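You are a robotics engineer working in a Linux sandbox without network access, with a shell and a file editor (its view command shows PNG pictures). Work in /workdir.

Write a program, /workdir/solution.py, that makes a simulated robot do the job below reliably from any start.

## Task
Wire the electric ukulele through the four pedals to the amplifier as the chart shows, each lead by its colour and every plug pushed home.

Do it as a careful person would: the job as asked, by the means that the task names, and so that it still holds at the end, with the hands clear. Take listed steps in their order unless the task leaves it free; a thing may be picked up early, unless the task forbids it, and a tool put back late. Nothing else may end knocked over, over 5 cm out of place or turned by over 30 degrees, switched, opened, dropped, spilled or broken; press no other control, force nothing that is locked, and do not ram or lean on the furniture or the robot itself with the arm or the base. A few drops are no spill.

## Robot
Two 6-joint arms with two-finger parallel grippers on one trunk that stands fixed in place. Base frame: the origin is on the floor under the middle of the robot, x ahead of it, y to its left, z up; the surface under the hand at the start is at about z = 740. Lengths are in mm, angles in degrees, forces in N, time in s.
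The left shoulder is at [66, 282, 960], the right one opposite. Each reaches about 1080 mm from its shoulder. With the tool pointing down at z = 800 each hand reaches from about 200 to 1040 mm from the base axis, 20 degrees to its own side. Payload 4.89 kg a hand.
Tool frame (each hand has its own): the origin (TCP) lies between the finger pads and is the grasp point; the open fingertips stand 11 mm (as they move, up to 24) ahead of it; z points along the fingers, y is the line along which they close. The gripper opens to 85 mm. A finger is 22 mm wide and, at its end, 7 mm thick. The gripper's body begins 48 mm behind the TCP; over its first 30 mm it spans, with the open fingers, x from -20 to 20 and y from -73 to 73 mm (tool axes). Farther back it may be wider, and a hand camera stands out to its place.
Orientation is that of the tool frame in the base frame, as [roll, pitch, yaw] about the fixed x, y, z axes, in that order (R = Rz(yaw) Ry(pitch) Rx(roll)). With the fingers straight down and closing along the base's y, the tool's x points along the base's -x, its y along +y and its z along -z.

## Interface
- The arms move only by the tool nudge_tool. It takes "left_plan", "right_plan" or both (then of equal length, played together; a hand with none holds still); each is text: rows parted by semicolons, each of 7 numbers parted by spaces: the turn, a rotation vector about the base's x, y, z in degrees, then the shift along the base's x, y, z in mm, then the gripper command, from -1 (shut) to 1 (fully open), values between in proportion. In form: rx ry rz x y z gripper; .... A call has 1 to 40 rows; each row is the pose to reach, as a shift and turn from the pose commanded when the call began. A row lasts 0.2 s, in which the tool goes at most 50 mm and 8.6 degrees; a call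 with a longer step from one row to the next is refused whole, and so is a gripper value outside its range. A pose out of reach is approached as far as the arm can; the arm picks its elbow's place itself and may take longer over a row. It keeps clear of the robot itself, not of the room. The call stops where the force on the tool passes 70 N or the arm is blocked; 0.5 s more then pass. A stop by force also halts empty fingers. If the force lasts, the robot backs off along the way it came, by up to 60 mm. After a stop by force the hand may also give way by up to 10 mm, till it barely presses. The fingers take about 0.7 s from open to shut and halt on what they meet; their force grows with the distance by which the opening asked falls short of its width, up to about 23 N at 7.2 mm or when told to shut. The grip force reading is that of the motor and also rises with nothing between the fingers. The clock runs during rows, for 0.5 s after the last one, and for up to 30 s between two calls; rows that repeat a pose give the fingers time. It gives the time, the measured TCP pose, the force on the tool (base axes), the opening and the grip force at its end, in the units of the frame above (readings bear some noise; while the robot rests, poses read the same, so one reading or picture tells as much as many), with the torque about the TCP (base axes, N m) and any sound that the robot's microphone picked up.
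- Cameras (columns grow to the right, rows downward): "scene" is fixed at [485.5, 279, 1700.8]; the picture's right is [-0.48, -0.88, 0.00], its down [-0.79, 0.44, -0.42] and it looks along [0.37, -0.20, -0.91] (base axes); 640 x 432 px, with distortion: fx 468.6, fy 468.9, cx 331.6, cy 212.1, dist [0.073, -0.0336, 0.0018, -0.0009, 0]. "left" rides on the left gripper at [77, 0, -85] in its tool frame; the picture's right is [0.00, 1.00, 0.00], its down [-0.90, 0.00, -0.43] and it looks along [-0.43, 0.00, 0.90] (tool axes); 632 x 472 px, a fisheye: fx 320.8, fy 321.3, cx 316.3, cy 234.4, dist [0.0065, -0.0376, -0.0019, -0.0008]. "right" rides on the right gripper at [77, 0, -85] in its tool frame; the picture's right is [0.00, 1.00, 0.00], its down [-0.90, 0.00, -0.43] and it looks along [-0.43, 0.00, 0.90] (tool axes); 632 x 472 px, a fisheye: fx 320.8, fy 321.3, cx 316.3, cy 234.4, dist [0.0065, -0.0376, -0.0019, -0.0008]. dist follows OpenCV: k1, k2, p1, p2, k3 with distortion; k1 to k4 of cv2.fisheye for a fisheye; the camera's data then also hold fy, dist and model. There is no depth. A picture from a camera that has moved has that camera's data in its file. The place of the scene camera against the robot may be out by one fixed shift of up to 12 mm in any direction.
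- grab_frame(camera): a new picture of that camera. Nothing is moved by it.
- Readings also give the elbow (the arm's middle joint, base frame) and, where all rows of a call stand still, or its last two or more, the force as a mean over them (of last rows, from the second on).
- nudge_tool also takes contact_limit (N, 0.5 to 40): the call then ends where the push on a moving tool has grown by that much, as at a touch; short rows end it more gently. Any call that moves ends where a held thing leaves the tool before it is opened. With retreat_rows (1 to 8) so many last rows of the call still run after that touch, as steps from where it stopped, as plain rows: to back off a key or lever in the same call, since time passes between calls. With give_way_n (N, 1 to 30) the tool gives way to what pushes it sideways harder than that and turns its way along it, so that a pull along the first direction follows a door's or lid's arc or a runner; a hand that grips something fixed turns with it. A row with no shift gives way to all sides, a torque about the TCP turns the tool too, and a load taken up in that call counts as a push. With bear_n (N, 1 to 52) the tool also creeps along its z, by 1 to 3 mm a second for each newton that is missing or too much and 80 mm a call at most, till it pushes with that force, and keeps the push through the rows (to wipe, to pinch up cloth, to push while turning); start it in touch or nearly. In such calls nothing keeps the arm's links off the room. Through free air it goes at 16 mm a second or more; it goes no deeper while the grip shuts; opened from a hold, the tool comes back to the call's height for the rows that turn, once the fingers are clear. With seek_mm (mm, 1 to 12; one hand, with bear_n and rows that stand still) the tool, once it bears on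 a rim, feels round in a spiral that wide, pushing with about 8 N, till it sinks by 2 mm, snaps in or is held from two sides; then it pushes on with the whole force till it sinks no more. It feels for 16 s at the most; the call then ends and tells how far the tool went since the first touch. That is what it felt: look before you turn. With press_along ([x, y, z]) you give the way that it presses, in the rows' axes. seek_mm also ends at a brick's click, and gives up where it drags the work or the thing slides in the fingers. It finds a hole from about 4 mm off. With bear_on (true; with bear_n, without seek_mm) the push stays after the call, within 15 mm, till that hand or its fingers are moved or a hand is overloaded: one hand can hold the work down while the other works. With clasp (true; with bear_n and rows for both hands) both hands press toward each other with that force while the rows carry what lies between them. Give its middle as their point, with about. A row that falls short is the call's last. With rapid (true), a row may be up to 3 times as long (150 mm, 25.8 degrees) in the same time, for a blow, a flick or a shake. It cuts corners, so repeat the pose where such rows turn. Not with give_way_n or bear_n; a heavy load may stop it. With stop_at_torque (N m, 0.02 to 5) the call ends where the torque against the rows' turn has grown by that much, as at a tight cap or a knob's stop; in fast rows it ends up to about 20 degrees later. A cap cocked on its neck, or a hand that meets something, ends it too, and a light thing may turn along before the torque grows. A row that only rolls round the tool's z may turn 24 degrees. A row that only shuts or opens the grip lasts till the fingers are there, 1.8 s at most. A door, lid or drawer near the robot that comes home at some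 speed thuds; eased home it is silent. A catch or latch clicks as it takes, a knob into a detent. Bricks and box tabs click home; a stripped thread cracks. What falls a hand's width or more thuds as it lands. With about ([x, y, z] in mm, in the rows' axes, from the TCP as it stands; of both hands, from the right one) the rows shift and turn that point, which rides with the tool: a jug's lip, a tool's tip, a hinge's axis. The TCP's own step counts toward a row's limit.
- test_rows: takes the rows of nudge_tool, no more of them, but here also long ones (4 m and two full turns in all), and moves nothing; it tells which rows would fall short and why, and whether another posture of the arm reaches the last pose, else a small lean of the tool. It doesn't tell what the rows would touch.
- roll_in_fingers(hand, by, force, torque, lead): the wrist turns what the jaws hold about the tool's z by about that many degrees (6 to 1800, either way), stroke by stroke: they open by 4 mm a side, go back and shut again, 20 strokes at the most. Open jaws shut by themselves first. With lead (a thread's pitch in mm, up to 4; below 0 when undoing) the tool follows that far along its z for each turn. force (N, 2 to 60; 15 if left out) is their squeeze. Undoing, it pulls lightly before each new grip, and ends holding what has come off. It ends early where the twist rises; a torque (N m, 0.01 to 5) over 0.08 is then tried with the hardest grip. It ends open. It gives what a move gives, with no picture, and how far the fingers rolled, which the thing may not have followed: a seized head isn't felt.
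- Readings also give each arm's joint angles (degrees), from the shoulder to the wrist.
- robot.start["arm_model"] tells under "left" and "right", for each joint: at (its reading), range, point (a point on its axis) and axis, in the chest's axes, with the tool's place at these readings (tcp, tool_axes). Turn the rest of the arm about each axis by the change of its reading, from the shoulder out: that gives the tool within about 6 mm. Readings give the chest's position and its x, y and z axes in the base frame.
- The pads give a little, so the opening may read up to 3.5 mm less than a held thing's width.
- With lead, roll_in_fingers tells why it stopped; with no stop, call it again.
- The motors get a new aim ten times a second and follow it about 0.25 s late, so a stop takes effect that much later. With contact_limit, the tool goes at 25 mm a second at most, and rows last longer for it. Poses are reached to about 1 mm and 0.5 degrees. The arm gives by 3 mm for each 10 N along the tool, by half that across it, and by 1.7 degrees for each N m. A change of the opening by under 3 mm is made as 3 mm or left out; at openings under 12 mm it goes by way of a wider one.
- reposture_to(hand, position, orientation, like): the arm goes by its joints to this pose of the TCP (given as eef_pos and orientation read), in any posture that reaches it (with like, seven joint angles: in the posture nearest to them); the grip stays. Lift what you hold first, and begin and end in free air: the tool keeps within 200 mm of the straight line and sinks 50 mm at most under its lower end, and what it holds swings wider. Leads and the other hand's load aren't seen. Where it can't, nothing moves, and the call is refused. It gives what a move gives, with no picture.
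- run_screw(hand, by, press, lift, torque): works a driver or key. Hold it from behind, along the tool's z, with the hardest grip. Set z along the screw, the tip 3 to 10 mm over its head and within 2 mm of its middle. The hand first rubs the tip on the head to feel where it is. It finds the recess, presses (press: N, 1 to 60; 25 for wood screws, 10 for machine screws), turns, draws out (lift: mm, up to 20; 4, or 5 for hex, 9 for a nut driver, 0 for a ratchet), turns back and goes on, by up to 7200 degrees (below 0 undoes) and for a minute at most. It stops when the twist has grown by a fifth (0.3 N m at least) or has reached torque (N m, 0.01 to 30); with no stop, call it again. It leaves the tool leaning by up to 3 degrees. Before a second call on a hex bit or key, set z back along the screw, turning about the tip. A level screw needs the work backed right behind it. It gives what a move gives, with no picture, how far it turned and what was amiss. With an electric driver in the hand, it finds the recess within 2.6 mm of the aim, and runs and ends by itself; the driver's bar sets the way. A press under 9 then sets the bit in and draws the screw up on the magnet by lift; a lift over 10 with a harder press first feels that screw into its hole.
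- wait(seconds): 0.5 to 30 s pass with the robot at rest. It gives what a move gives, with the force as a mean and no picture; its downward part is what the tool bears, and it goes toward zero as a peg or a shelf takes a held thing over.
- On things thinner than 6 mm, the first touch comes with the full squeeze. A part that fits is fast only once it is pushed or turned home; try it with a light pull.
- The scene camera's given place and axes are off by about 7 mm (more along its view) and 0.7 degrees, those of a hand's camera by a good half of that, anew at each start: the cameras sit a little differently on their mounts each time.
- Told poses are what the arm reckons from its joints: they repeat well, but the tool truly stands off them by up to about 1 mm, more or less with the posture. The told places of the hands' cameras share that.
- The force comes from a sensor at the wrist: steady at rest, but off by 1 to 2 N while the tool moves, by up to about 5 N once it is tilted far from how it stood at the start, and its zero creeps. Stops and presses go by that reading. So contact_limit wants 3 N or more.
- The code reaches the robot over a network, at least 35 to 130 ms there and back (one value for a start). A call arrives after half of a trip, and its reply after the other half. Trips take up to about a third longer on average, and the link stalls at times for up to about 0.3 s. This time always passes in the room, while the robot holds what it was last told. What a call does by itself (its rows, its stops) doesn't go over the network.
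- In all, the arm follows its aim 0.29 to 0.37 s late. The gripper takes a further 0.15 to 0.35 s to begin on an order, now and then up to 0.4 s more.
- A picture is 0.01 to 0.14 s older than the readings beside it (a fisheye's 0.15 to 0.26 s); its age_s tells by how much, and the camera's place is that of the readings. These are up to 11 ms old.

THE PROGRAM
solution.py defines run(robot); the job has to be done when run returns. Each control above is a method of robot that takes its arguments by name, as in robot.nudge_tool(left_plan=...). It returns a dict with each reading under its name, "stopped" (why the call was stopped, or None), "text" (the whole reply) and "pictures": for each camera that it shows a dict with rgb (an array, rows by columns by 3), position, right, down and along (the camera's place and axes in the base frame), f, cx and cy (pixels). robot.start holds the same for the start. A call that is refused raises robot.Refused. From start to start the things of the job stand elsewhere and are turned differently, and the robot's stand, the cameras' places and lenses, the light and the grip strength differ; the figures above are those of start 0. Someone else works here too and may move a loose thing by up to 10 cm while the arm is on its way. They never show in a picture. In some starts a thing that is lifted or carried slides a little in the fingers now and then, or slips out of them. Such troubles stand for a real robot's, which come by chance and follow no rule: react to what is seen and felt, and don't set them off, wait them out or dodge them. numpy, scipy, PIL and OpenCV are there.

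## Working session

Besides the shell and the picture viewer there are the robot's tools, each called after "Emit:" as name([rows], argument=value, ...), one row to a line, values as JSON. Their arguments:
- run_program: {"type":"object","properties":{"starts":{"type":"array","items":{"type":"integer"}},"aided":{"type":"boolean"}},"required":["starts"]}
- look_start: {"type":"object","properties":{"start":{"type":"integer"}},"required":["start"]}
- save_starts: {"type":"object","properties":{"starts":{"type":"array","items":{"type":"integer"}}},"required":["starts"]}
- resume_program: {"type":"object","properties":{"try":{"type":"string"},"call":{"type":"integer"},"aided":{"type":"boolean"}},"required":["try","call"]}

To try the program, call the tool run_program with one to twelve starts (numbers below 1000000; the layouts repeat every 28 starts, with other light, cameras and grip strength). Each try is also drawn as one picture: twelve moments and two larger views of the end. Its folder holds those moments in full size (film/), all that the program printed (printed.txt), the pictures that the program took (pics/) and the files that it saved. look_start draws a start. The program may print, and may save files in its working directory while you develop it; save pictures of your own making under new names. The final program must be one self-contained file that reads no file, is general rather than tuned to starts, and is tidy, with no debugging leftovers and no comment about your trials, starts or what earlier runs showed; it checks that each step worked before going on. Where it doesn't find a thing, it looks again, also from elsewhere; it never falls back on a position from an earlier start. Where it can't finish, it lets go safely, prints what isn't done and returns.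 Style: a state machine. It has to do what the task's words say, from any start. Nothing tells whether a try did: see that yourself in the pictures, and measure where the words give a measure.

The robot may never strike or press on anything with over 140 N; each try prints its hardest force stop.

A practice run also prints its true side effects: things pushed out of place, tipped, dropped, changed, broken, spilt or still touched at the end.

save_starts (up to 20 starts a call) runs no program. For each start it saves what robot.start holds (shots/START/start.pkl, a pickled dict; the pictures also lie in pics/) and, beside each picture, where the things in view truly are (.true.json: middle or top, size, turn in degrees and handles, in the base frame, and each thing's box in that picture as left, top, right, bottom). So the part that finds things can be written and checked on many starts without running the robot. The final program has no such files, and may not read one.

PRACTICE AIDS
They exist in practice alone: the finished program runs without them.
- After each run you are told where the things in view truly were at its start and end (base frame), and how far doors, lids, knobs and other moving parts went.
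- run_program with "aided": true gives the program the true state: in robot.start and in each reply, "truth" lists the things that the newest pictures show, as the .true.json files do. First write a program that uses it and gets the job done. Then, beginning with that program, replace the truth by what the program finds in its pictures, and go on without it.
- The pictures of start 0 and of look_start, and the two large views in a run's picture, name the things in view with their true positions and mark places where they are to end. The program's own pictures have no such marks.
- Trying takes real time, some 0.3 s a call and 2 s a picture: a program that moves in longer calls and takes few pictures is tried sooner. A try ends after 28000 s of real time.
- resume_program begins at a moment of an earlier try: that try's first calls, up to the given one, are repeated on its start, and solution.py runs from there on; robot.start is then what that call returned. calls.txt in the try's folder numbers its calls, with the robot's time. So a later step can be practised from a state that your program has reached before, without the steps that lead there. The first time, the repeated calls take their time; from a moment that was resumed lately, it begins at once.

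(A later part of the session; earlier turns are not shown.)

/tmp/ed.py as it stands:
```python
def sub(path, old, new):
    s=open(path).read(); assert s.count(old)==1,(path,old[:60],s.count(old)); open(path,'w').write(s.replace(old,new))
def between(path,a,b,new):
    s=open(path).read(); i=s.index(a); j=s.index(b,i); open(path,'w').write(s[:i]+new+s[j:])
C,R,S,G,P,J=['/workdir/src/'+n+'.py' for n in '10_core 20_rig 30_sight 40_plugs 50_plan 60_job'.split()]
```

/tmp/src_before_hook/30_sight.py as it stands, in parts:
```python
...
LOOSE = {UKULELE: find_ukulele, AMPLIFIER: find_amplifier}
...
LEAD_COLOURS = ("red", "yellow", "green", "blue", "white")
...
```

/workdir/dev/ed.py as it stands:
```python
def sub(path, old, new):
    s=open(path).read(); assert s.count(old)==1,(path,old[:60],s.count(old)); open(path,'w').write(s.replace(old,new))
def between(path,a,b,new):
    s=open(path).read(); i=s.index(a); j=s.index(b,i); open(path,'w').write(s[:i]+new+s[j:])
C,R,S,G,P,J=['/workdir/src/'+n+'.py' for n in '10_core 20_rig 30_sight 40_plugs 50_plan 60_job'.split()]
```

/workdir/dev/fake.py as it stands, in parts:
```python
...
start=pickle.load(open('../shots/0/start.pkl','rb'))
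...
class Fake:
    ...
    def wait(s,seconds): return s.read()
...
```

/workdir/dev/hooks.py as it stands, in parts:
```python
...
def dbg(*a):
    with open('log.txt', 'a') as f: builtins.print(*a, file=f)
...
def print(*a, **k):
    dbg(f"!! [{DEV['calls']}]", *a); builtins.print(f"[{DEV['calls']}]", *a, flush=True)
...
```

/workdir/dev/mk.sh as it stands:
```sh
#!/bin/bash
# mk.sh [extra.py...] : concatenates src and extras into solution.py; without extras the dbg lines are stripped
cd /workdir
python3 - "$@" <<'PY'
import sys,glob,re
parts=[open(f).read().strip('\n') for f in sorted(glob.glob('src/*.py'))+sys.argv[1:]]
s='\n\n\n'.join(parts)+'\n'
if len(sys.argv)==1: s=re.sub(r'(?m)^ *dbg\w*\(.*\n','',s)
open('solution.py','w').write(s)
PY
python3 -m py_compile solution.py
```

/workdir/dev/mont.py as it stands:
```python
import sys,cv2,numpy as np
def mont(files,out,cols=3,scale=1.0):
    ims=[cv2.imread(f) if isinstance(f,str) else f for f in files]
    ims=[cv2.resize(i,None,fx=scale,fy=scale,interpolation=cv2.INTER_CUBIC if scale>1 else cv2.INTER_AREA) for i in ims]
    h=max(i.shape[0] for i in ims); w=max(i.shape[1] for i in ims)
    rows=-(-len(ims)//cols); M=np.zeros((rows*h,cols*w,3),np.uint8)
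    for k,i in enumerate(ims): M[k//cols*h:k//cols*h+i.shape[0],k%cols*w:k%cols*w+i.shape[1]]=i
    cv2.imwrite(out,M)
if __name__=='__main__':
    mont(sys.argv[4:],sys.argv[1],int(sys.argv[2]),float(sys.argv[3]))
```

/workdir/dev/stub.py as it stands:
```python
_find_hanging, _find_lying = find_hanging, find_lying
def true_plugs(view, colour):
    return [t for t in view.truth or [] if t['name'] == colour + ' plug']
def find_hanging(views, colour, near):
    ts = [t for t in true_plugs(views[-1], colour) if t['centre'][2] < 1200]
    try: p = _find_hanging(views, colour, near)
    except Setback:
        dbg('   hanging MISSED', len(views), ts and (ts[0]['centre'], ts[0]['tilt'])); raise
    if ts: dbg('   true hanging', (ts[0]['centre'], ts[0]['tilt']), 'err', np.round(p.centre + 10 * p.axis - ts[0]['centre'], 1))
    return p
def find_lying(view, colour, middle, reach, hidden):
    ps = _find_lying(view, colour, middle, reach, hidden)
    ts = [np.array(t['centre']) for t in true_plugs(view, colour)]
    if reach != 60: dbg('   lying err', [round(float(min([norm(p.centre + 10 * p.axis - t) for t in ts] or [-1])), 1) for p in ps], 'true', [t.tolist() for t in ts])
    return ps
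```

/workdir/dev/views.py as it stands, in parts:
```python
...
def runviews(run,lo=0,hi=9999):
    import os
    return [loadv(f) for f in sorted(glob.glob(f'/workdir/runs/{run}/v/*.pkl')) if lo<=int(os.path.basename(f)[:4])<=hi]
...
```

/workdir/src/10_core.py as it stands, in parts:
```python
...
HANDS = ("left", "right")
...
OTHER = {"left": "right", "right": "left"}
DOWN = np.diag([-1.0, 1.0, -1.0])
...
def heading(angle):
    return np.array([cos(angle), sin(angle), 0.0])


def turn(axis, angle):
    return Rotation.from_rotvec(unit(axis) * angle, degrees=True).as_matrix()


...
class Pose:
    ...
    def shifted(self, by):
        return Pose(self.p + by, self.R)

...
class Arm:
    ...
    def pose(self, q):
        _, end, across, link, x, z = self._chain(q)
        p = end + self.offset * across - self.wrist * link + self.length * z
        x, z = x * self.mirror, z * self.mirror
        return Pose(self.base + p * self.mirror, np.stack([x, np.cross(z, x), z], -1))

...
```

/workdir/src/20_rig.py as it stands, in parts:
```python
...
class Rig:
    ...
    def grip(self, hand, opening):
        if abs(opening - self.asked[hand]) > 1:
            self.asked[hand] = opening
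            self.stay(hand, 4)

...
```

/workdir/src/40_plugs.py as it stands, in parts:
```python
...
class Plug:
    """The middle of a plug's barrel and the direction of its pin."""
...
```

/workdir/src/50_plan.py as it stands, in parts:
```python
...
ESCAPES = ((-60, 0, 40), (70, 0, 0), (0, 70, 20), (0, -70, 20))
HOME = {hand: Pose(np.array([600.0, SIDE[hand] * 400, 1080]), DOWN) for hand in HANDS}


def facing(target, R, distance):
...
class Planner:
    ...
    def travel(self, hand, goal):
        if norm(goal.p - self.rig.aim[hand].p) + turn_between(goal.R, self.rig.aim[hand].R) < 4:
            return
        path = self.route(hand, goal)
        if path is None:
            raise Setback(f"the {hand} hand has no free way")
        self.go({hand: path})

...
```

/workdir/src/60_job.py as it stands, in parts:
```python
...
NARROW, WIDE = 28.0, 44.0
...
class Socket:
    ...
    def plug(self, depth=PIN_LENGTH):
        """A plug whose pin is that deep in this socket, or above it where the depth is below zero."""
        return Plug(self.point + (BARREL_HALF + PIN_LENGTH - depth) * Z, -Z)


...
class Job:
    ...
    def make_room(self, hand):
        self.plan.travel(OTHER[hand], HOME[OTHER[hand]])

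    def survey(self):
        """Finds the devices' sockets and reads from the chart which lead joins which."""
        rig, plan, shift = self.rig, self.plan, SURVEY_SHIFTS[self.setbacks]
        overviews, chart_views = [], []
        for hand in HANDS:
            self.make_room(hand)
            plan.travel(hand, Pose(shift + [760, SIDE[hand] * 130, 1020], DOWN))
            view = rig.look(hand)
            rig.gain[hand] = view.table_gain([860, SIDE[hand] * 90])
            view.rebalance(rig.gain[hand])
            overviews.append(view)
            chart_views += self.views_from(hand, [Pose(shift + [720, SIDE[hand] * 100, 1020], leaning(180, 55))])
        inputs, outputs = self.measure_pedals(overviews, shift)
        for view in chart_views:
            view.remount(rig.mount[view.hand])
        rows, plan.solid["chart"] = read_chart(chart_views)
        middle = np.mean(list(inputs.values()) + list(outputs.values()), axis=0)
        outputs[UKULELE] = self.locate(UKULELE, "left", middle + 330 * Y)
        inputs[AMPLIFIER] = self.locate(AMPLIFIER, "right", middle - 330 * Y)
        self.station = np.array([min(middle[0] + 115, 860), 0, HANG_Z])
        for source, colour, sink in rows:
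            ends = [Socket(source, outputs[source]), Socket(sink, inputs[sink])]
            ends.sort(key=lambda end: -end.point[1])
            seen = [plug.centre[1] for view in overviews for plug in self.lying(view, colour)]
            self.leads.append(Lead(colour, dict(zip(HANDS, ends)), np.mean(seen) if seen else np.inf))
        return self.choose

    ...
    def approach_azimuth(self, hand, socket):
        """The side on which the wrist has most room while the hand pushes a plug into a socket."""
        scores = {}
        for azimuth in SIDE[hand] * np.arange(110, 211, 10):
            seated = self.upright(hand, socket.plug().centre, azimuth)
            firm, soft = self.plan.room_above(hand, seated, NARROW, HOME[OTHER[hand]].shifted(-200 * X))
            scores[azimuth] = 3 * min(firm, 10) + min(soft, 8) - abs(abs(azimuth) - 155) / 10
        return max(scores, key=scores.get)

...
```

```bash
cd /workdir; grep -B4 -A3 -E "CAUGHT|PRESSED.*True" runs/023*/log.txt | cut -c6-190; cat > /tmp/t5.py <<'E'
from views import *
for v in runviews('023_start56'):
    t=[t for t in v.truth or [] if 'amplifier' in t['name']]
    if t: print(v.call,v.state,v.colour,t[0]['centre'],t[0].get('yaw'))
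E
dev/py /tmp/t5.py | awk '{k=$4$5$7; if(k!=p) print prev "\n" $0; p=k; prev=$0} END{print prev}'; grep -n -A42 "inspect" runs/023_start56/log.txt | cut -c1-140 | head -60
```

```text
023_start111/log.txt-closed left 14.4 [ 3.6 -0.4 16. ] [ 0.643 -0.     0.766]
023_start111/log.txt-   [422]  stopped in row 13 (left hand): the force on the tool changed by as much as was asked; the commanded pose now lies on the row's line, as far along as the t
023_start111/log.txt-PRESSED 28.2 28.4 False [-4.4 -0.7  2.3]
023_start111/log.txt-   [424]  stopped in row 4 (left hand): the force on the tool changed by as much as was asked; the commanded pose now lies on the row's line, as far along as the to
023_start111/log.txt:CAUGHT left [ 700. -213.  828.] [ 658. -212.  907.] [ 5.4 -3.1 -5.3]
023_start111/log.txt-   [426]  stopped in row 3 (left hand): the force on the tool changed by as much as was asked; the commanded pose now lies on the row's line, as far along as the to
023_start111/log.txt:CAUGHT left [ 681. -214.  848.] [ 639. -210.  881.] [ 8.4 -3.  -2.7]
023_start111/log.txt-closed right 14.4 [ 4.2  0.3 16.3] [0.639 0.001 0.769]
023_start111/log.txt-   [434]  stopped in row 11 (right hand): the force on the tool changed by as much as was asked; the commanded pose now lies on the row's line, as far along as the 
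023_start111/log.txt-PRESSED 28.4 28.7 False [-1.2 -0.3  0.9]

023_start56/log.txt-closed right 14.1 [ 4.7 -0.8 16.2] [0.648 0.001 0.762]
023_start56/log.txt-   [375]  stopped in row 14 (right hand): the force on the tool changed by as much as was asked; the commanded pose now lies on the row's line, as far along as the t
023_start56/log.txt-PRESSED 28.6 28.6 False [-1.2 -6.4  3.1]
023_start56/log.txt-   [377]  stopped in row 6 (right hand): the force on the tool changed by as much as was asked (hand on the other arm); the commanded pose now lies on the row's line
023_start56/log.txt:CAUGHT right [701. 333. 828.] [654. 334. 986.] [-1.  -5.5  0.1]
023_start56/log.txt-closed left 14.4 [ 4.1  0.7 16.9] [0.645 0.    0.764]
023_start56/log.txt-   [386]  stopped in row 11 (left hand): the force on the tool changed by as much as was asked; the commanded pose now lies on the row's line, as far along as the to
023_start56/log.txt-PRESSED 28.4 28.7 False [0.8 0.1 1.5]

023_start95/log.txt-marks [(array([ 0.7,  2.3, -0. ]), np.float64(0.99))]
023_start95/log.txt-PUSHED red right -150 0 depth 26.9 None [0.6 0.2 1.8] [[3.8, 2.6, -25.4]]
023_start95/log.txt-closed right 14.0 [ 3.7  0.2 16.3] [0.644 0.001 0.765]
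023_start95/log.txt-   [152] snap None
023_start95/log.txt:PRESSED 26.8 31.6 True [-2.8 -6.2 23.6]
023_start95/log.txt-[156] t=386 real=563 insert red
023_start95/log.txt-relocated [ 0.1 -0.4 -0. ]
023_start95/log.txt-hold [-1.   0.4  1.2] [ 1.   0.4 -0.7] 0.57 0.56

023_start95/log.txt-marks [(array([-0.3,  0. , -0. ]), np.float64(0.96))]
023_start95/log.txt-PUSHED blue left 150 0 depth 25.4 None [ 0.8 -1.8 -8.6] [[0.0, 0.0, -13.4]]
023_start95/log.txt-closed left 14.0 [ 4.  -0.3 16.5] [ 0.644 -0.003  0.765]
023_start95/log.txt-   [220] snap stopped in row 15 (left hand): the force on the tool changed by as much as was asked; the commanded pose now lies on the row's line, as far along as th
023_start95/log.txt:PRESSED 25.4 30.5 True [-1.8 -1.   1. ]
023_start95/log.txt-[223] t=559 real=790 insert blue
023_start95/log.txt-hold [-0.5  1.5  1.5] [-0.2  1.2  1.2] 0.57 0.56
023_start95/log.txt-marks [(array([ 0.6, -1.1,  0. ]), np.float64(0.95))]

023_start99/log.txt-marks [(array([-0.1,  0.2, -0. ]), np.float64(0.95))]
023_start99/log.txt-PUSHED blue left 150 0 depth 20.5 None [-1.   1.2  1.4] [[0.1, -0.3, -7.8]]
023_start99/log.txt-closed left 14.3 [ 3.4 -0.2 16.3] [ 0.644 -0.001  0.765]
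023_start99/log.txt-   [221] snap stopped in row 19 (left hand): the force on the tool changed by as much as was asked; the commanded pose now lies on the row's line, as far along as th
023_start99/log.txt:PRESSED 20.5 31.2 True [-0.3  0.2 -0.2]
023_start99/log.txt-[224] t=558 real=792 insert blue
023_start99/log.txt-hold [-0.9  0.4  1.5] [-1.2  0.1  1.7] 0.57 0.58
023_start99/log.txt-marks [(array([ 0.2, -0. ,  0. ]), np.float64(0.93))]

3 survey None [729.0, -255.0, 795.0] -81.0
355 insert green [729.0, -255.0, 795.0] -81.0
454 inspect white [743.0, -232.0, 795.0] -64.0
466 inspect white [743.0, -232.0, 795.0] -64.0
152:[360] t=928 real=1192 inspect green
153-[360] t=928 real=1192 reseat green
154-closed left 14.4 [ 4.   0.  16.3] [ 0.637 -0.003  0.771]
155-   [366]  stopped in row 9 (left hand): the force on the tool changed by as much as was asked; the commanded pose now lies on the row's 
156-PRESSED 28.4 28.5 False [2.7 0.  2.3]
157-closed right 14.1 [ 4.7 -0.8 16.2] [0.648 0.001 0.762]
158-   [375]  stopped in row 14 (right hand): the force on the tool changed by as much as was asked; the commanded pose now lies on the row'
159-PRESSED 28.6 28.6 False [-1.2 -6.4  3.1]
160-   [377]  stopped in row 6 (right hand): the force on the tool changed by as much as was asked (hand on the other arm); the commanded po
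161-CAUGHT right [701. 333. 828.] [654. 334. 986.] [-1.  -5.5  0.1]
162-closed left 14.4 [ 4.1  0.7 16.9] [0.645 0.    0.764]
163-   [386]  stopped in row 11 (left hand): the force on the tool changed by as much as was asked; the commanded pose now lies on the row's
164-PRESSED 28.4 28.7 False [0.8 0.1 1.5]
165-closed right 14.4 [ 3.9  0.3 16.6] [0.645 0.005 0.764]
166-   [394]  stopped in row 12 (right hand): the force on the tool changed by as much as was asked; the commanded pose now lies on the row'
167-PRESSED 28.3 28.5 False [ 0.2 -1.2  3.8]
168-closed left 14.4 [ 4.4  0.2 16.5] [0.644 0.004 0.765]
169-   [402]  stopped in row 11 (left hand): the force on the tool changed by as much as was asked; the commanded pose now lies on the row's
170-PRESSED 28.2 28.5 False [ 2.  -0.6  0.9]
171-closed right 14.4 [ 4.  -0.4 16.6] [0.64  0.003 0.768]
172-   [410]  stopped in row 11 (right hand): the force on the tool changed by as much as was asked; the commanded pose now lies on the row'
173-PRESSED 28.1 28.5 False [-0.7 -1.   3.4]
174-closed left 14.4 [ 4.5  0.5 16.5] [ 0.643 -0.011  0.766]
175-   [419]  stopped in row 11 (left hand): the force on the tool changed by as much as was asked; the commanded pose now lies on the row's
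176-PRESSED 28.4 28.5 False [1.3 0.8 1.5]
177-closed right 14.4 [ 3.5  0.4 16.9] [ 0.64  -0.004  0.768]
178-   [427]  stopped in row 11 (right hand): the force on the tool changed by as much as was asked; the commanded pose now lies on the row'
179-PRESSED 28.0 28.1 False [ 0.2 -1.   3.2]
180-closed left 14.4 [ 4.   0.1 15.7] [ 0.643 -0.001  0.766]
181-   [435]  stopped in row 13 (left hand): the force on the tool changed by as much as was asked; the commanded pose now lies on the row's
182-PRESSED 28.4 28.8 False [ 0.2 -0.5  1.5]
183-closed right 0.0 [ 3.8 -0.2 16.6] [ 0.647 -0.003  0.763]
184:[447] t=1237 real=1430 inspect white
185-stand_out red -0.5 0.83 False
186-stand_out red -1.0 1.07 False
187-stand_out yellow -0.5 1.03 False
188-stand_out yellow -1.0 0.91 False
189-stand_out green -0.5 0.97 False
190-stand_out green -0.5 0.98 False
191-stand_out blue -0.5 0.98 False
192-stand_out blue -0.5 0.95 False
193-stand_out white 0.5 0.99 False
194-stand_out white 28.0 0.45 False
195-[466] t=1264 real=1452 finish white
196-!! [467] All leads are wired.
197-!! [467] END time 1268.9 real 1454
```

```bash
cd /workdir; cat > /tmp/ed6.py <<'E'
from ed import *
sub(P,"1080]), DOWN) for hand in HANDS}\n","1080]), DOWN) for hand in HANDS}\nWITHDRAWN = {hand: HOME[hand].shifted(-200 * X) for hand in HANDS}\n")
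sub(J,"HOME[OTHER[hand]].shifted(-200 * X))","WITHDRAWN[OTHER[hand]])")
sub(J,'''        self.make_room(hand)
        self.rig.grip(hand, NARROW)
        azimuth = self.approach_azimuth''','''        self.plan.travel(OTHER[hand], WITHDRAWN[OTHER[hand]])
        self.rig.grip(hand, NARROW)
        azimuth = self.approach_azimuth''')
E
dev/py /tmp/ed6.py; dev/py fake.py 0.12 6 | grep -v "^touch" | cut -c1-150
cat > /tmp/inject2.py <<'E'
SEEN = {}; RND = []
def AT(job, name):
    if not job.lead: return
    rig = job.rig
    if not RND:
        RND.append(np.random.default_rng(int(abs(rig.robot.start['left_eef_pos'][0] * 10 + rig.robot.start['right_eef_pos'][1] * 1000)))); r = RND[0]
        for l in job.leads:
            for s in l.sockets.values():
                if s.device in LOOSE:
                    d = heading(r.uniform(0, 360)) * r.uniform(60, 100); s.point = s.point + d
                    b = job.plan.solid[s.device]; b.pose = b.pose.shifted(d); dbg('INJECT moved', s.device, d.round())
        RND.append(dict(zip(LEAD_COLOURS, r.permutation(['last', 'aloft', 'pair', 'slide', 'slide']))))
    r = RND[0]; c = job.lead.colour; k = (c, name); SEEN[k] = n = SEEN.get(k, 0) + 1; ev = RND[1][c]
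    def slip(h):
        dbg('INJECT slip', c, h, name, rig.aim[h].p.round()); rig.grip(h, 24); rig.wait(1); rig.grip(h, 0)
    if name == 'pick_up' and n == 1 and ev == 'slide':
        d = heading(r.uniform(0, 360)) * r.uniform(40, 100); p = job.pinch; dbg('INJECT lead moved', d.round())
        p.pose = p.pose.shifted(d); p.plug = Plug(p.plug.centre + d, p.plug.axis); p.spot = p.spot + d
    if name == 'insert' and n == 2 and ev == 'last':
        slip([h for h in HANDS if job.held[h]][0]); return job.decide
    if name == 'take' and n == 1 and ev == 'aloft':
        h = [h for h in HANDS if job.held[h]][0]; slip(h); return job.decide
    if name == 'insert' and n == 1 and ev == 'pair':
        slip(HANDS[r.integers(2)]); return job.decide
    if name == 'insert' and n == 1 and ev == 'slide':
        for h in HANDS:
            p = job.held[h]; d = r.uniform(-6, 6, 3) * [1, 0, 1]; a = r.uniform(-12, 12); dbg('INJECT slide', h, d.round(1), round(a))
            job.held[h] = Plug(p.centre + d, turn(Y, a) @ p.axis)
E
cp /tmp/inject2.py dev/inject2.py; dev/mk.sh dev/stub.py dev/inject2.py dev/hooks.py
```

```text
015_start0 284 3 6
015_start3 281 5 5
015_start10 343 8 7
015_start13 257 3 5
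015_start26 341 7 11
015_start43 328 7 6
6 All leads are wiC.
33 dangle
1 dangle: * the tool
39 find
6 finish
67 insert
6 insert: * the tool
6 inspect
39 pick_up
2 pick_up: * the tool
1 pick_up: no C plug is seen where a hand can take it
2 pick_up: the * hand could not lift the C plug
5 pick_up: the * hand has missed the C plug
1 put_off
82 take
4 take: the * hand cannot get to the hanging C plug
12 take: the * hand has missed the C plug
21 touch insert
1 unplug
Counter({'dangle': 343, 'insert': 258})
Counter({"('azimuth', np.int64(140))": 36, "('azimuth', np.int64(-140))": 34, "('azimuth', np.int64(-160))": 3, "('azimuth', np.int64(100))": 2, "('CA
```

Emit:
run_program(starts=[32,33,35,37,42,45,48,53], aided=true)

```text
start 32: the program ran to its end; ended at 1529 s after 607 calls; force stops 0; side effects: none; picture: runs/024_start32/film.png
truly, at the start (base frame, mm): red lead middle [911.0, -109.0, 743.0]; red plug middle [798.0, -74.0, 747.0], turned -95.0 degrees; red plug middle [794.0, -124.0, 747.0], turned -95.0 degrees; yellow lead middle [947.0, 290.0, 743.0]; yellow plug middle [832.0, 266.0, 747.0], turned -66.0 degrees; yellow plug middle [852.0, 220.0, 747.0], turned -66.0 degrees; green lead middle [918.0, -211.0, 743.0]; green plug middle [806.0, -174.0, 747.0], turned -96.0 degrees; green plug middle [801.0, -224.0, 747.0], turned -96.0 degrees; blue lead middle [929.0, 151.0, 743.0]; blue plug middle [811.0, 162.0, 747.0], turned -83.0 degrees; blue plug middle [818.0, 113.0, 747.0], turned -83.0 degrees; white lead middle [945.0, 74.0, 743.0]; white plug middle [828.0, 59.0, 747.0], turned -70.0 degrees; white plug middle [845.0, 12.0, 747.0], turned -70.0 degrees; practice amplifier middle [735.0, -350.0, 795.0], turned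 -98.0 degrees
truly, at the end (base frame, mm): red lead middle [683.0, 290.0, 896.0]; red plug middle [699.0, 348.0, 782.0], turned -53.0 degrees; red plug middle [713.0, 233.0, 796.0], turned 156.0 degrees; yellow lead middle [722.0, 86.0, 890.0]; yellow plug middle [713.0, -27.0, 796.0], turned 6.0 degrees; yellow plug middle [713.0, 177.0, 796.0], turned 169.0 degrees; green lead middle [754.0, 0.0, 850.0]; green plug middle [713.0, -83.0, 796.0], turned 178.0 degrees; green plug middle [713.0, 103.0, 796.0], turned -67.0 degrees; blue lead middle [757.0, -58.0, 863.0]; blue plug middle [713.0, 47.0, 796.0], turned -165.0 degrees; blue plug middle [713.0, -157.0, 796.0], turned -83.0 degrees; white lead middle [708.0, -258.0, 918.0]; white plug middle [713.0, -213.0, 796.0], turned 25.0 degrees; white plug middle [772.0, -321.0, 844.0], turned -128.0 degrees; practice amplifier middle [735.0, -350.0, 795.0], turned -98.0 degrees
[407] insert: stopped in row 7 (left hand): the held thing left the tool; the commanded pose is now the measured one
[430] take: the hanging yellow plug is not seen
[450] take: the hanging yellow plug is not seen
[474] take: the hanging yellow plug is not seen
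[494] pick_up: no yellow plug is seen where a hand can take it
[511] pick_up: no yellow plug is seen where a hand can take it
[607] All leads are wired.
[607] END time 1529.4 real 1836

start 33: the program ran to its end; ended at 1207 s after 480 calls; force stops 0; side effects: none; picture: runs/024_start33/film.png
truly, at the start (base frame, mm): red lead middle [928.0, -64.0, 744.0]; red plug middle [809.0, -65.0, 747.0], turned -78.0 degrees; red plug middle [822.0, -113.0, 747.0], turned -76.0 degrees; yellow lead middle [998.0, 240.0, 743.0]; yellow plug middle [881.0, 236.0, 747.0], turned -76.0 degrees; yellow plug middle [893.0, 188.0, 747.0], turned -76.0 degrees; green lead middle [923.0, -174.0, 743.0]; green plug middle [806.0, -165.0, 747.0], turned -83.0 degrees; green plug middle [812.0, -214.0, 747.0], turned -83.0 degrees; blue lead middle [944.0, 87.0, 743.0]; blue plug middle [838.0, 138.0, 747.0], turned -103.0 degrees; blue plug middle [826.0, 89.0, 747.0], turned -103.0 degrees; white lead middle [945.0, -18.0, 744.0]; white plug middle [839.0, 37.0, 747.0], turned -104.0 degrees; white plug middle [828.0, -14.0, 747.0], turned -105.0 degrees; practice amplifier middle [744.0, -357.0, 795.0], turned -80.0 degrees
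truly, at the end (base frame, mm): red lead middle [752.0, 292.0, 866.0]; red plug middle [688.0, 336.0, 782.0], turned 51.0 degrees; red plug middle [713.0, 233.0, 796.0], turned 150.0 degrees; yellow lead middle [675.0, 70.0, 842.0]; yellow plug middle [713.0, 177.0, 796.0], turned 76.0 degrees; yellow plug middle [713.0, -27.0, 796.0], turned -140.0 degrees; green lead middle [752.0, 3.0, 876.0]; green plug middle [713.0, -83.0, 796.0], turned 127.0 degrees; green plug middle [713.0, 103.0, 796.0], turned -30.0 degrees; blue lead middle [753.0, -47.0, 869.0]; blue plug middle [713.0, 47.0, 796.0], turned 18.0 degrees; blue plug middle [713.0, -157.0, 796.0], turned 109.0 degrees; white lead middle [785.0, -250.0, 865.0]; white plug middle [713.0, -213.0, 796.0], turned 177.0 degrees; white plug middle [770.0, -318.0, 844.0], turned 85.0 degrees; practice amplifier middle [744.0, -357.0, 795.0], turned -80.0 degrees
[333] pick_up: there is no place to look from
[480] All leads are wired.
[480] END time 1206.9 real 1498

start 35: the program ran to its end; ended at 1529 s after 584 calls; force stops 0; side effects: none; picture: runs/024_start35/film.png
truly, at the start (base frame, mm): red lead middle [957.0, -108.0, 743.0]; red plug middle [842.0, -79.0, 747.0], turned -92.0 degrees; red plug middle [841.0, -129.0, 747.0], turned -92.0 degrees; yellow lead middle [959.0, 285.0, 743.0]; yellow plug middle [847.0, 251.0, 747.0], turned -60.0 degrees; yellow plug middle [871.0, 207.0, 747.0], turned -60.0 degrees; green lead middle [954.0, -242.0, 743.0]; green plug middle [847.0, -194.0, 747.0], turned -102.0 degrees; green plug middle [836.0, -243.0, 747.0], turned -102.0 degrees; blue lead middle [950.0, 137.0, 743.0]; blue plug middle [833.0, 127.0, 747.0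], turned -72.0 degrees; blue plug middle [848.0, 79.0, 747.0], turned -72.0 degrees; white lead middle [945.0, -2.0, 743.0]; white plug middle [830.0, 24.0, 747.0], turned -91.0 degrees; white plug middle [830.0, -26.0, 747.0], turned -91.0 degrees; practice amplifier middle [740.0, -359.0, 795.0], turned -70.0 degrees
truly, at the end (base frame, mm): red lead middle [761.0, 299.0, 823.0]; red plug middle [725.0, 344.0, 782.0], turned -52.0 degrees; red plug middle [750.0, 276.0, 752.0], turned 49.0 degrees; yellow lead middle [742.0, 88.0, 875.0]; yellow plug middle [713.0, 177.0, 796.0], turned 50.0 degrees; yellow plug middle [713.0, -27.0, 796.0], turned 98.0 degrees; green lead middle [670.0, 14.0, 826.0]; green plug middle [713.0, 103.0, 796.0], turned -58.0 degrees; green plug middle [713.0, -83.0, 796.0], turned 154.0 degrees; blue lead middle [729.0, -40.0, 882.0]; blue plug middle [713.0, 47.0, 796.0], turned 104.0 degrees; blue plug middle [713.0, -157.0, 796.0], turned -132.0 degrees; white lead middle [784.0, -250.0, 871.0]; white plug middle [713.0, -213.0, 796.0], turned 122.0 degrees; white plug middle [759.0, -316.0, 844.0], turned -35.0 degrees; practice amplifier middle [740.0, -359.0, 795.0], turned -70.0 degrees
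[135] pick_up: no red plug is seen where a hand can take it
[289] take: the hanging blue plug is not seen
[299] take: the hanging blue plug is not seen
[309] take: the hanging blue plug is not seen
[584] Not done: these leads are not home at both ends: red
[584] END time 1528.7 real 1911

start 37: the program ran to its end; ended at 1380 s after 528 calls; force stops 0; side effects: none; picture: runs/024_start37/film.png
truly, at the start (base frame, mm): red lead middle [962.0, -131.0, 744.0]; red plug middle [859.0, -73.0, 747.0], turned -107.0 degrees; red plug middle [844.0, -120.0, 747.0], turned -105.0 degrees; yellow lead middle [970.0, 194.0, 743.0]; yellow plug middle [864.0, 243.0, 747.0], turned -102.0 degrees; yellow plug middle [853.0, 194.0, 747.0], turned -102.0 degrees; green lead middle [946.0, -165.0, 744.0]; green plug middle [827.0, -180.0, 747.0], turned -71.0 degrees; green plug middle [847.0, -227.0, 747.0], turned -72.0 degrees; blue lead middle [972.0, 103.0, 743.0]; blue plug middle [862.0, 144.0, 747.0], turned -101.0 degrees; blue plug middle [854.0, 94.0, 747.0], turned -98.0 degrees; white lead middle [944.0, 29.0, 743.0]; white plug middle [825.0, 39.0, 747.0], turned -83.0 degrees; white plug middle [834.0, -10.0, 747.0], turned -82.0 degrees; practice amplifier middle [732.0, -354.0, 795.0], turned -75.0 degrees
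truly, at the end (base frame, mm): red lead middle [776.0, 255.0, 856.0]; red plug middle [713.0, 233.0, 796.0], turned -175.0 degrees; red plug middle [742.0, 333.0, 782.0], turned -81.0 degrees; yellow lead middle [742.0, 83.0, 876.0]; yellow plug middle [713.0, -27.0, 796.0], turned -132.0 degrees; yellow plug middle [713.0, 177.0, 796.0], turned 59.0 degrees; green lead middle [724.0, 14.0, 893.0]; green plug middle [713.0, -83.0, 796.0], turned -61.0 degrees; green plug middle [713.0, 103.0, 796.0], turned 126.0 degrees; blue lead middle [670.0, -55.0, 838.0]; blue plug middle [713.0, -157.0, 796.0], turned 20.0 degrees; blue plug middle [713.0, 47.0, 796.0], turned -144.0 degrees; white lead middle [776.0, -226.0, 887.0]; white plug middle [713.0, -213.0, 796.0], turned 19.0 degrees; white plug middle [755.0, -313.0, 844.0], turned -155.0 degrees; practice amplifier middle [732.0, -354.0, 795.0], turned -75.0 degrees
[110] pick_up: there is no place to look from
[217] pick_up: something is in the way of the left hand's fingers
[528] All leads are wired.
[528] END time 1379.5 real 1648

start 42: the program ran to its end; ended at 1500 s after 551 calls; force stops 0; side effects: none; picture: runs/024_start42/film.png
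truly, at the start (base frame, mm): red lead middle [972.0, -36.0, 743.0]; red plug middle [857.0, -11.0, 747.0], turned -92.0 degrees; red plug middle [857.0, -59.0, 747.0], turned -88.0 degrees; yellow lead middle [949.0, 277.0, 743.0]; yellow plug middle [835.0, 305.0, 747.0], turned -92.0 degrees; yellow plug middle [834.0, 255.0, 747.0], turned -92.0 degrees; green lead middle [990.0, -97.0, 744.0]; green plug middle [872.0, -111.0, 747.0], turned -74.0 degrees; green plug middle [889.0, -156.0, 747.0], turned -71.0 degrees; blue lead middle [915.0, 193.0, 743.0]; blue plug middle [798.0, 188.0, 747.0], turned -75.0 degrees; blue plug middle [811.0, 139.0, 747.0], turned -75.0 degrees; white lead middle [917.0, 37.0, 743.0]; white plug middle [806.0, 77.0, 747.0], turned -98.0 degrees; white plug middle [799.0, 28.0, 747.0], turned -98.0 degrees; practice amplifier middle [686.0, -313.0, 795.0], turned -89.0 degrees
truly, at the end (base frame, mm): red lead middle [685.0, 338.0, 894.0]; red plug middle [707.0, 392.0, 782.0], turned -55.0 degrees; red plug middle [713.0, 283.0, 796.0], turned 156.0 degrees; yellow lead middle [752.0, 123.0, 854.0]; yellow plug middle [713.0, 227.0, 796.0], turned 125.0 degrees; yellow plug middle [713.0, 23.0, 796.0], turned -34.0 degrees; green lead middle [752.0, 50.0, 847.0]; green plug middle [713.0, -33.0, 796.0], turned 107.0 degrees; green plug middle [713.0, 153.0, 796.0], turned -57.0 degrees; blue lead middle [744.0, 2.0, 878.0]; blue plug middle [713.0, 97.0, 796.0], turned 24.0 degrees; blue plug middle [713.0, -107.0, 796.0], turned 121.0 degrees; white lead middle [670.0, -208.0, 904.0]; white plug middle [713.0, -163.0, 796.0], turned 23.0 degrees; white plug middle [719.0, -278.0, 844.0], turned -126.0 degrees; practice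 amplifier middle [686.0, -313.0, 795.0], turned -89.0 degrees
[185] pick_up: no blue plug is seen where a hand can take it
[251] insert: the blue plug does not find its socket
[265] insert: the blue plug does not find its socket
[278] insert: the blue plug does not find its socket
[295] pick_up: something is in the way of the right hand's fingers
[551] All leads are wired.
[551] END time 1500.1 real 1812

start 45: the program ran to its end; ended at 1263 s after 475 calls; force stops 0; side effects: none; picture: runs/024_start45/film.png
truly, at the start (base frame, mm): red lead middle [951.0, -221.0, 743.0]; red plug middle [847.0, -165.0, 747.0], turned -106.0 degrees; red plug middle [834.0, -213.0, 747.0], turned -106.0 degrees; yellow lead middle [941.0, 119.0, 743.0]; yellow plug middle [829.0, 155.0, 747.0], turned -95.0 degrees; yellow plug middle [824.0, 105.0, 747.0], turned -95.0 degrees; green lead middle [934.0, -355.0, 743.0]; green plug middle [837.0, -288.0, 747.0], turned -112.0 degrees; green plug middle [818.0, -335.0, 747.0], turned -112.0 degrees; blue lead middle [920.0, -35.0, 743.0]; blue plug middle [829.0, 40.0, 747.0], turned -117.0 degrees; blue plug middle [806.0, -5.0, 747.0], turned -117.0 degrees; white lead middle [951.0, -90.0, 745.0]; white plug middle [835.0, -67.0, 747.0], turned -94.0 degrees; white plug middle [836.0, -112.0, 747.0], turned -90.0 degrees; practice amplifier middle [754.0, -452.0, 795.0], turned -64.0 degrees
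truly, at the end (base frame, mm): red lead middle [754.0, 184.0, 866.0]; red plug middle [692.0, 230.0, 782.0], turned 35.0 degrees; red plug middle [713.0, 133.0, 796.0], turned 160.0 degrees; yellow lead middle [739.0, -17.0, 878.0]; yellow plug middle [713.0, -127.0, 796.0], turned -132.0 degrees; yellow plug middle [713.0, 77.0, 796.0], turned 76.0 degrees; green lead middle [754.0, -94.0, 876.0]; green plug middle [713.0, -183.0, 796.0], turned 112.0 degrees; green plug middle [713.0, 3.0, 796.0], turned -20.0 degrees; blue lead middle [687.0, -165.0, 869.0]; blue plug middle [713.0, -53.0, 796.0], turned 150.0 degrees; blue plug middle [713.0, -257.0, 796.0], turned -170.0 degrees; white lead middle [763.0, -333.0, 917.0]; white plug middle [713.0, -313.0, 796.0], turned -91.0 degrees; white plug middle [769.0, -407.0, 844.0], turned 167.0 degrees; practice amplifier middle [754.0, -452.0, 795.0], turned -64.0 degrees
[330] pick_up: there is no place to look from
[475] All leads are wired.
[475] END time 1263.2 real 1534

start 48: the program ran to its end; ended at 1385 s after 521 calls; force stops 0; side effects: none; picture: runs/024_start48/film.png
truly, at the start (base frame, mm): red lead middle [953.0, -86.0, 743.0]; red plug middle [840.0, -49.0, 747.0], turned -96.0 degrees; red plug middle [835.0, -99.0, 747.0], turned -96.0 degrees; yellow lead middle [998.0, 244.0, 743.0]; yellow plug middle [882.0, 229.0, 747.0], turned -70.0 degrees; yellow plug middle [899.0, 182.0, 747.0], turned -70.0 degrees; green lead middle [949.0, -241.0, 743.0]; green plug middle [848.0, -179.0, 747.0], turned -110.0 degrees; green plug middle [832.0, -226.0, 747.0], turned -110.0 degrees; blue lead middle [925.0, 111.0, 744.0]; blue plug middle [820.0, 164.0, 747.0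], turned -105.0 degrees; blue plug middle [808.0, 116.0, 747.0], turned -103.0 degrees; white lead middle [937.0, 64.0, 744.0]; white plug middle [820.0, 52.0, 747.0], turned -76.0 degrees; white plug middle [836.0, 3.0, 747.0], turned -68.0 degrees; practice amplifier middle [704.0, -371.0, 795.0], turned -84.0 degrees
truly, at the end (base frame, mm): red lead middle [708.0, 299.0, 820.0]; red plug middle [709.0, 339.0, 785.0], turned 142.0 degrees; red plug middle [713.0, 233.0, 796.0], turned 154.0 degrees; yellow lead middle [677.0, 72.0, 830.0]; yellow plug middle [713.0, 177.0, 796.0], turned 58.0 degrees; yellow plug middle [713.0, -27.0, 796.0], turned -135.0 degrees; green lead middle [672.0, 8.0, 844.0]; green plug middle [713.0, 103.0, 796.0], turned 95.0 degrees; green plug middle [713.0, -83.0, 796.0], turned -167.0 degrees; blue lead middle [756.0, -49.0, 860.0]; blue plug middle [713.0, 47.0, 796.0], turned -103.0 degrees; blue plug middle [713.0, -157.0, 796.0], turned 6.0 degrees; white lead middle [681.0, -263.0, 908.0]; white plug middle [713.0, -213.0, 796.0], turned 19.0 degrees; white plug middle [733.0, -334.0, 844.0], turned -124.0 degrees; practice amplifier middle [704.0, -371.0, 795.0], turned -84.0 degrees
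[521] All leads are wired.
[521] END time 1385.0 real 1645

start 53: the program ran to its end; ended at 1454 s after 556 calls; force stops 0; side effects: none; picture: runs/024_start53/film.png
truly, at the start (base frame, mm): red lead middle [916.0, -3.0, 744.0]; red plug middle [802.0, 29.0, 747.0], turned -94.0 degrees; red plug middle [800.0, -20.0, 747.0], turned -92.0 degrees; yellow lead middle [983.0, 347.0, 743.0]; yellow plug middle [867.0, 331.0, 747.0], turned -70.0 degrees; yellow plug middle [884.0, 284.0, 747.0], turned -70.0 degrees; green lead middle [965.0, -51.0, 744.0]; green plug middle [854.0, -89.0, 747.0], turned -60.0 degrees; green plug middle [880.0, -133.0, 747.0], turned -58.0 degrees; blue lead middle [929.0, 208.0, 743.0]; blue plug middle [812.0, 223.0, 747.0], turned -85.0 degrees; blue plug middle [817.0, 173.0, 747.0], turned -85.0 degrees; white lead middle [937.0, 103.0, 743.0]; white plug middle [820.0, 123.0, 747.0], turned -87.0 degrees; white plug middle [823.0, 73.0, 747.0], turned -87.0 degrees; practice amplifier middle [709.0, -275.0, 795.0], turned -73.0 degrees
truly, at the end (base frame, mm): red lead middle [771.0, 383.0, 881.0]; red plug middle [745.0, 448.0, 782.0], turned -17.0 degrees; red plug middle [713.0, 333.0, 796.0], turned 154.0 degrees; yellow lead middle [749.0, 187.0, 867.0]; yellow plug middle [713.0, 277.0, 796.0], turned 56.0 degrees; yellow plug middle [713.0, 73.0, 796.0], turned 170.0 degrees; green lead middle [748.0, 120.0, 872.0]; green plug middle [713.0, 17.0, 796.0], turned -105.0 degrees; green plug middle [713.0, 203.0, 796.0], turned 63.0 degrees; blue lead middle [693.0, 36.0, 829.0]; blue plug middle [713.0, 147.0, 796.0], turned 26.0 degrees; blue plug middle [713.0, -57.0, 796.0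], turned 55.0 degrees; white lead middle [689.0, -158.0, 918.0]; white plug middle [713.0, -113.0, 796.0], turned 19.0 degrees; white plug middle [731.0, -233.0, 844.0], turned -123.0 degrees; practice amplifier middle [709.0, -275.0, 795.0], turned -73.0 degrees
[280] insert: the right hand is caught on a cable
[556] All leads are wired.
[556] END time 1454.3 real 1686
```

```bash
cd /workdir; ls; ls runs; ls src; wc -l src/*; cat dev/mk.sh
```

```text
__pycache__
dev
pics
runs
shots
solution.py
src
start0
003_start3
004_start3
005_start3
006_start3
007_start3
008_start3
009_start28
009_start34
009_start39
009_start43
010_start3
011_start10
011_start12
011_start13
011_start26
012_start3
013_start10
013_start3
014_start3
015_start0
015_start10
015_start13
015_start26
015_start3
015_start43
016_start10
017_start0
017_start10
017_start26
017_start34
017_start39
017_start43
018_start1
018_start19
018_start2
018_start23
018_start27
018_start8
019_start58
019_start62
019_start79
019_start83
020_start2
021_start2
022_start2
023_start107
023_start111
023_start56
023_start90
023_start95
023_start99
024_start32
024_start33
024_start35
024_start37
024_start42
024_start45
024_start48
024_start53
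10_core.py
20_rig.py
30_sight.py
40_plugs.py
50_plan.py
60_job.py
  239 src/10_core.py
  156 src/20_rig.py
  227 src/30_sight.py
  209 src/40_plugs.py
  148 src/50_plan.py
  640 src/60_job.py
 1619 total
#!/bin/bash
# mk.sh [extra.py...] : concatenates src and extras into solution.py; without extras the dbg lines are stripped
cd /workdir
python3 - "$@" <<'PY'
import sys,glob,re
parts=[open(f).read().strip('\n') for f in sorted(glob.glob('src/*.py'))+sys.argv[1:]]
s='\n\n\n'.join(parts)+'\n'
if len(sys.argv)==1: s=re.sub(r'(?m)^ *dbg\w*\(.*\n','',s)
open('solution.py','w').write(s)
PY
python3 -m py_compile solution.py
```

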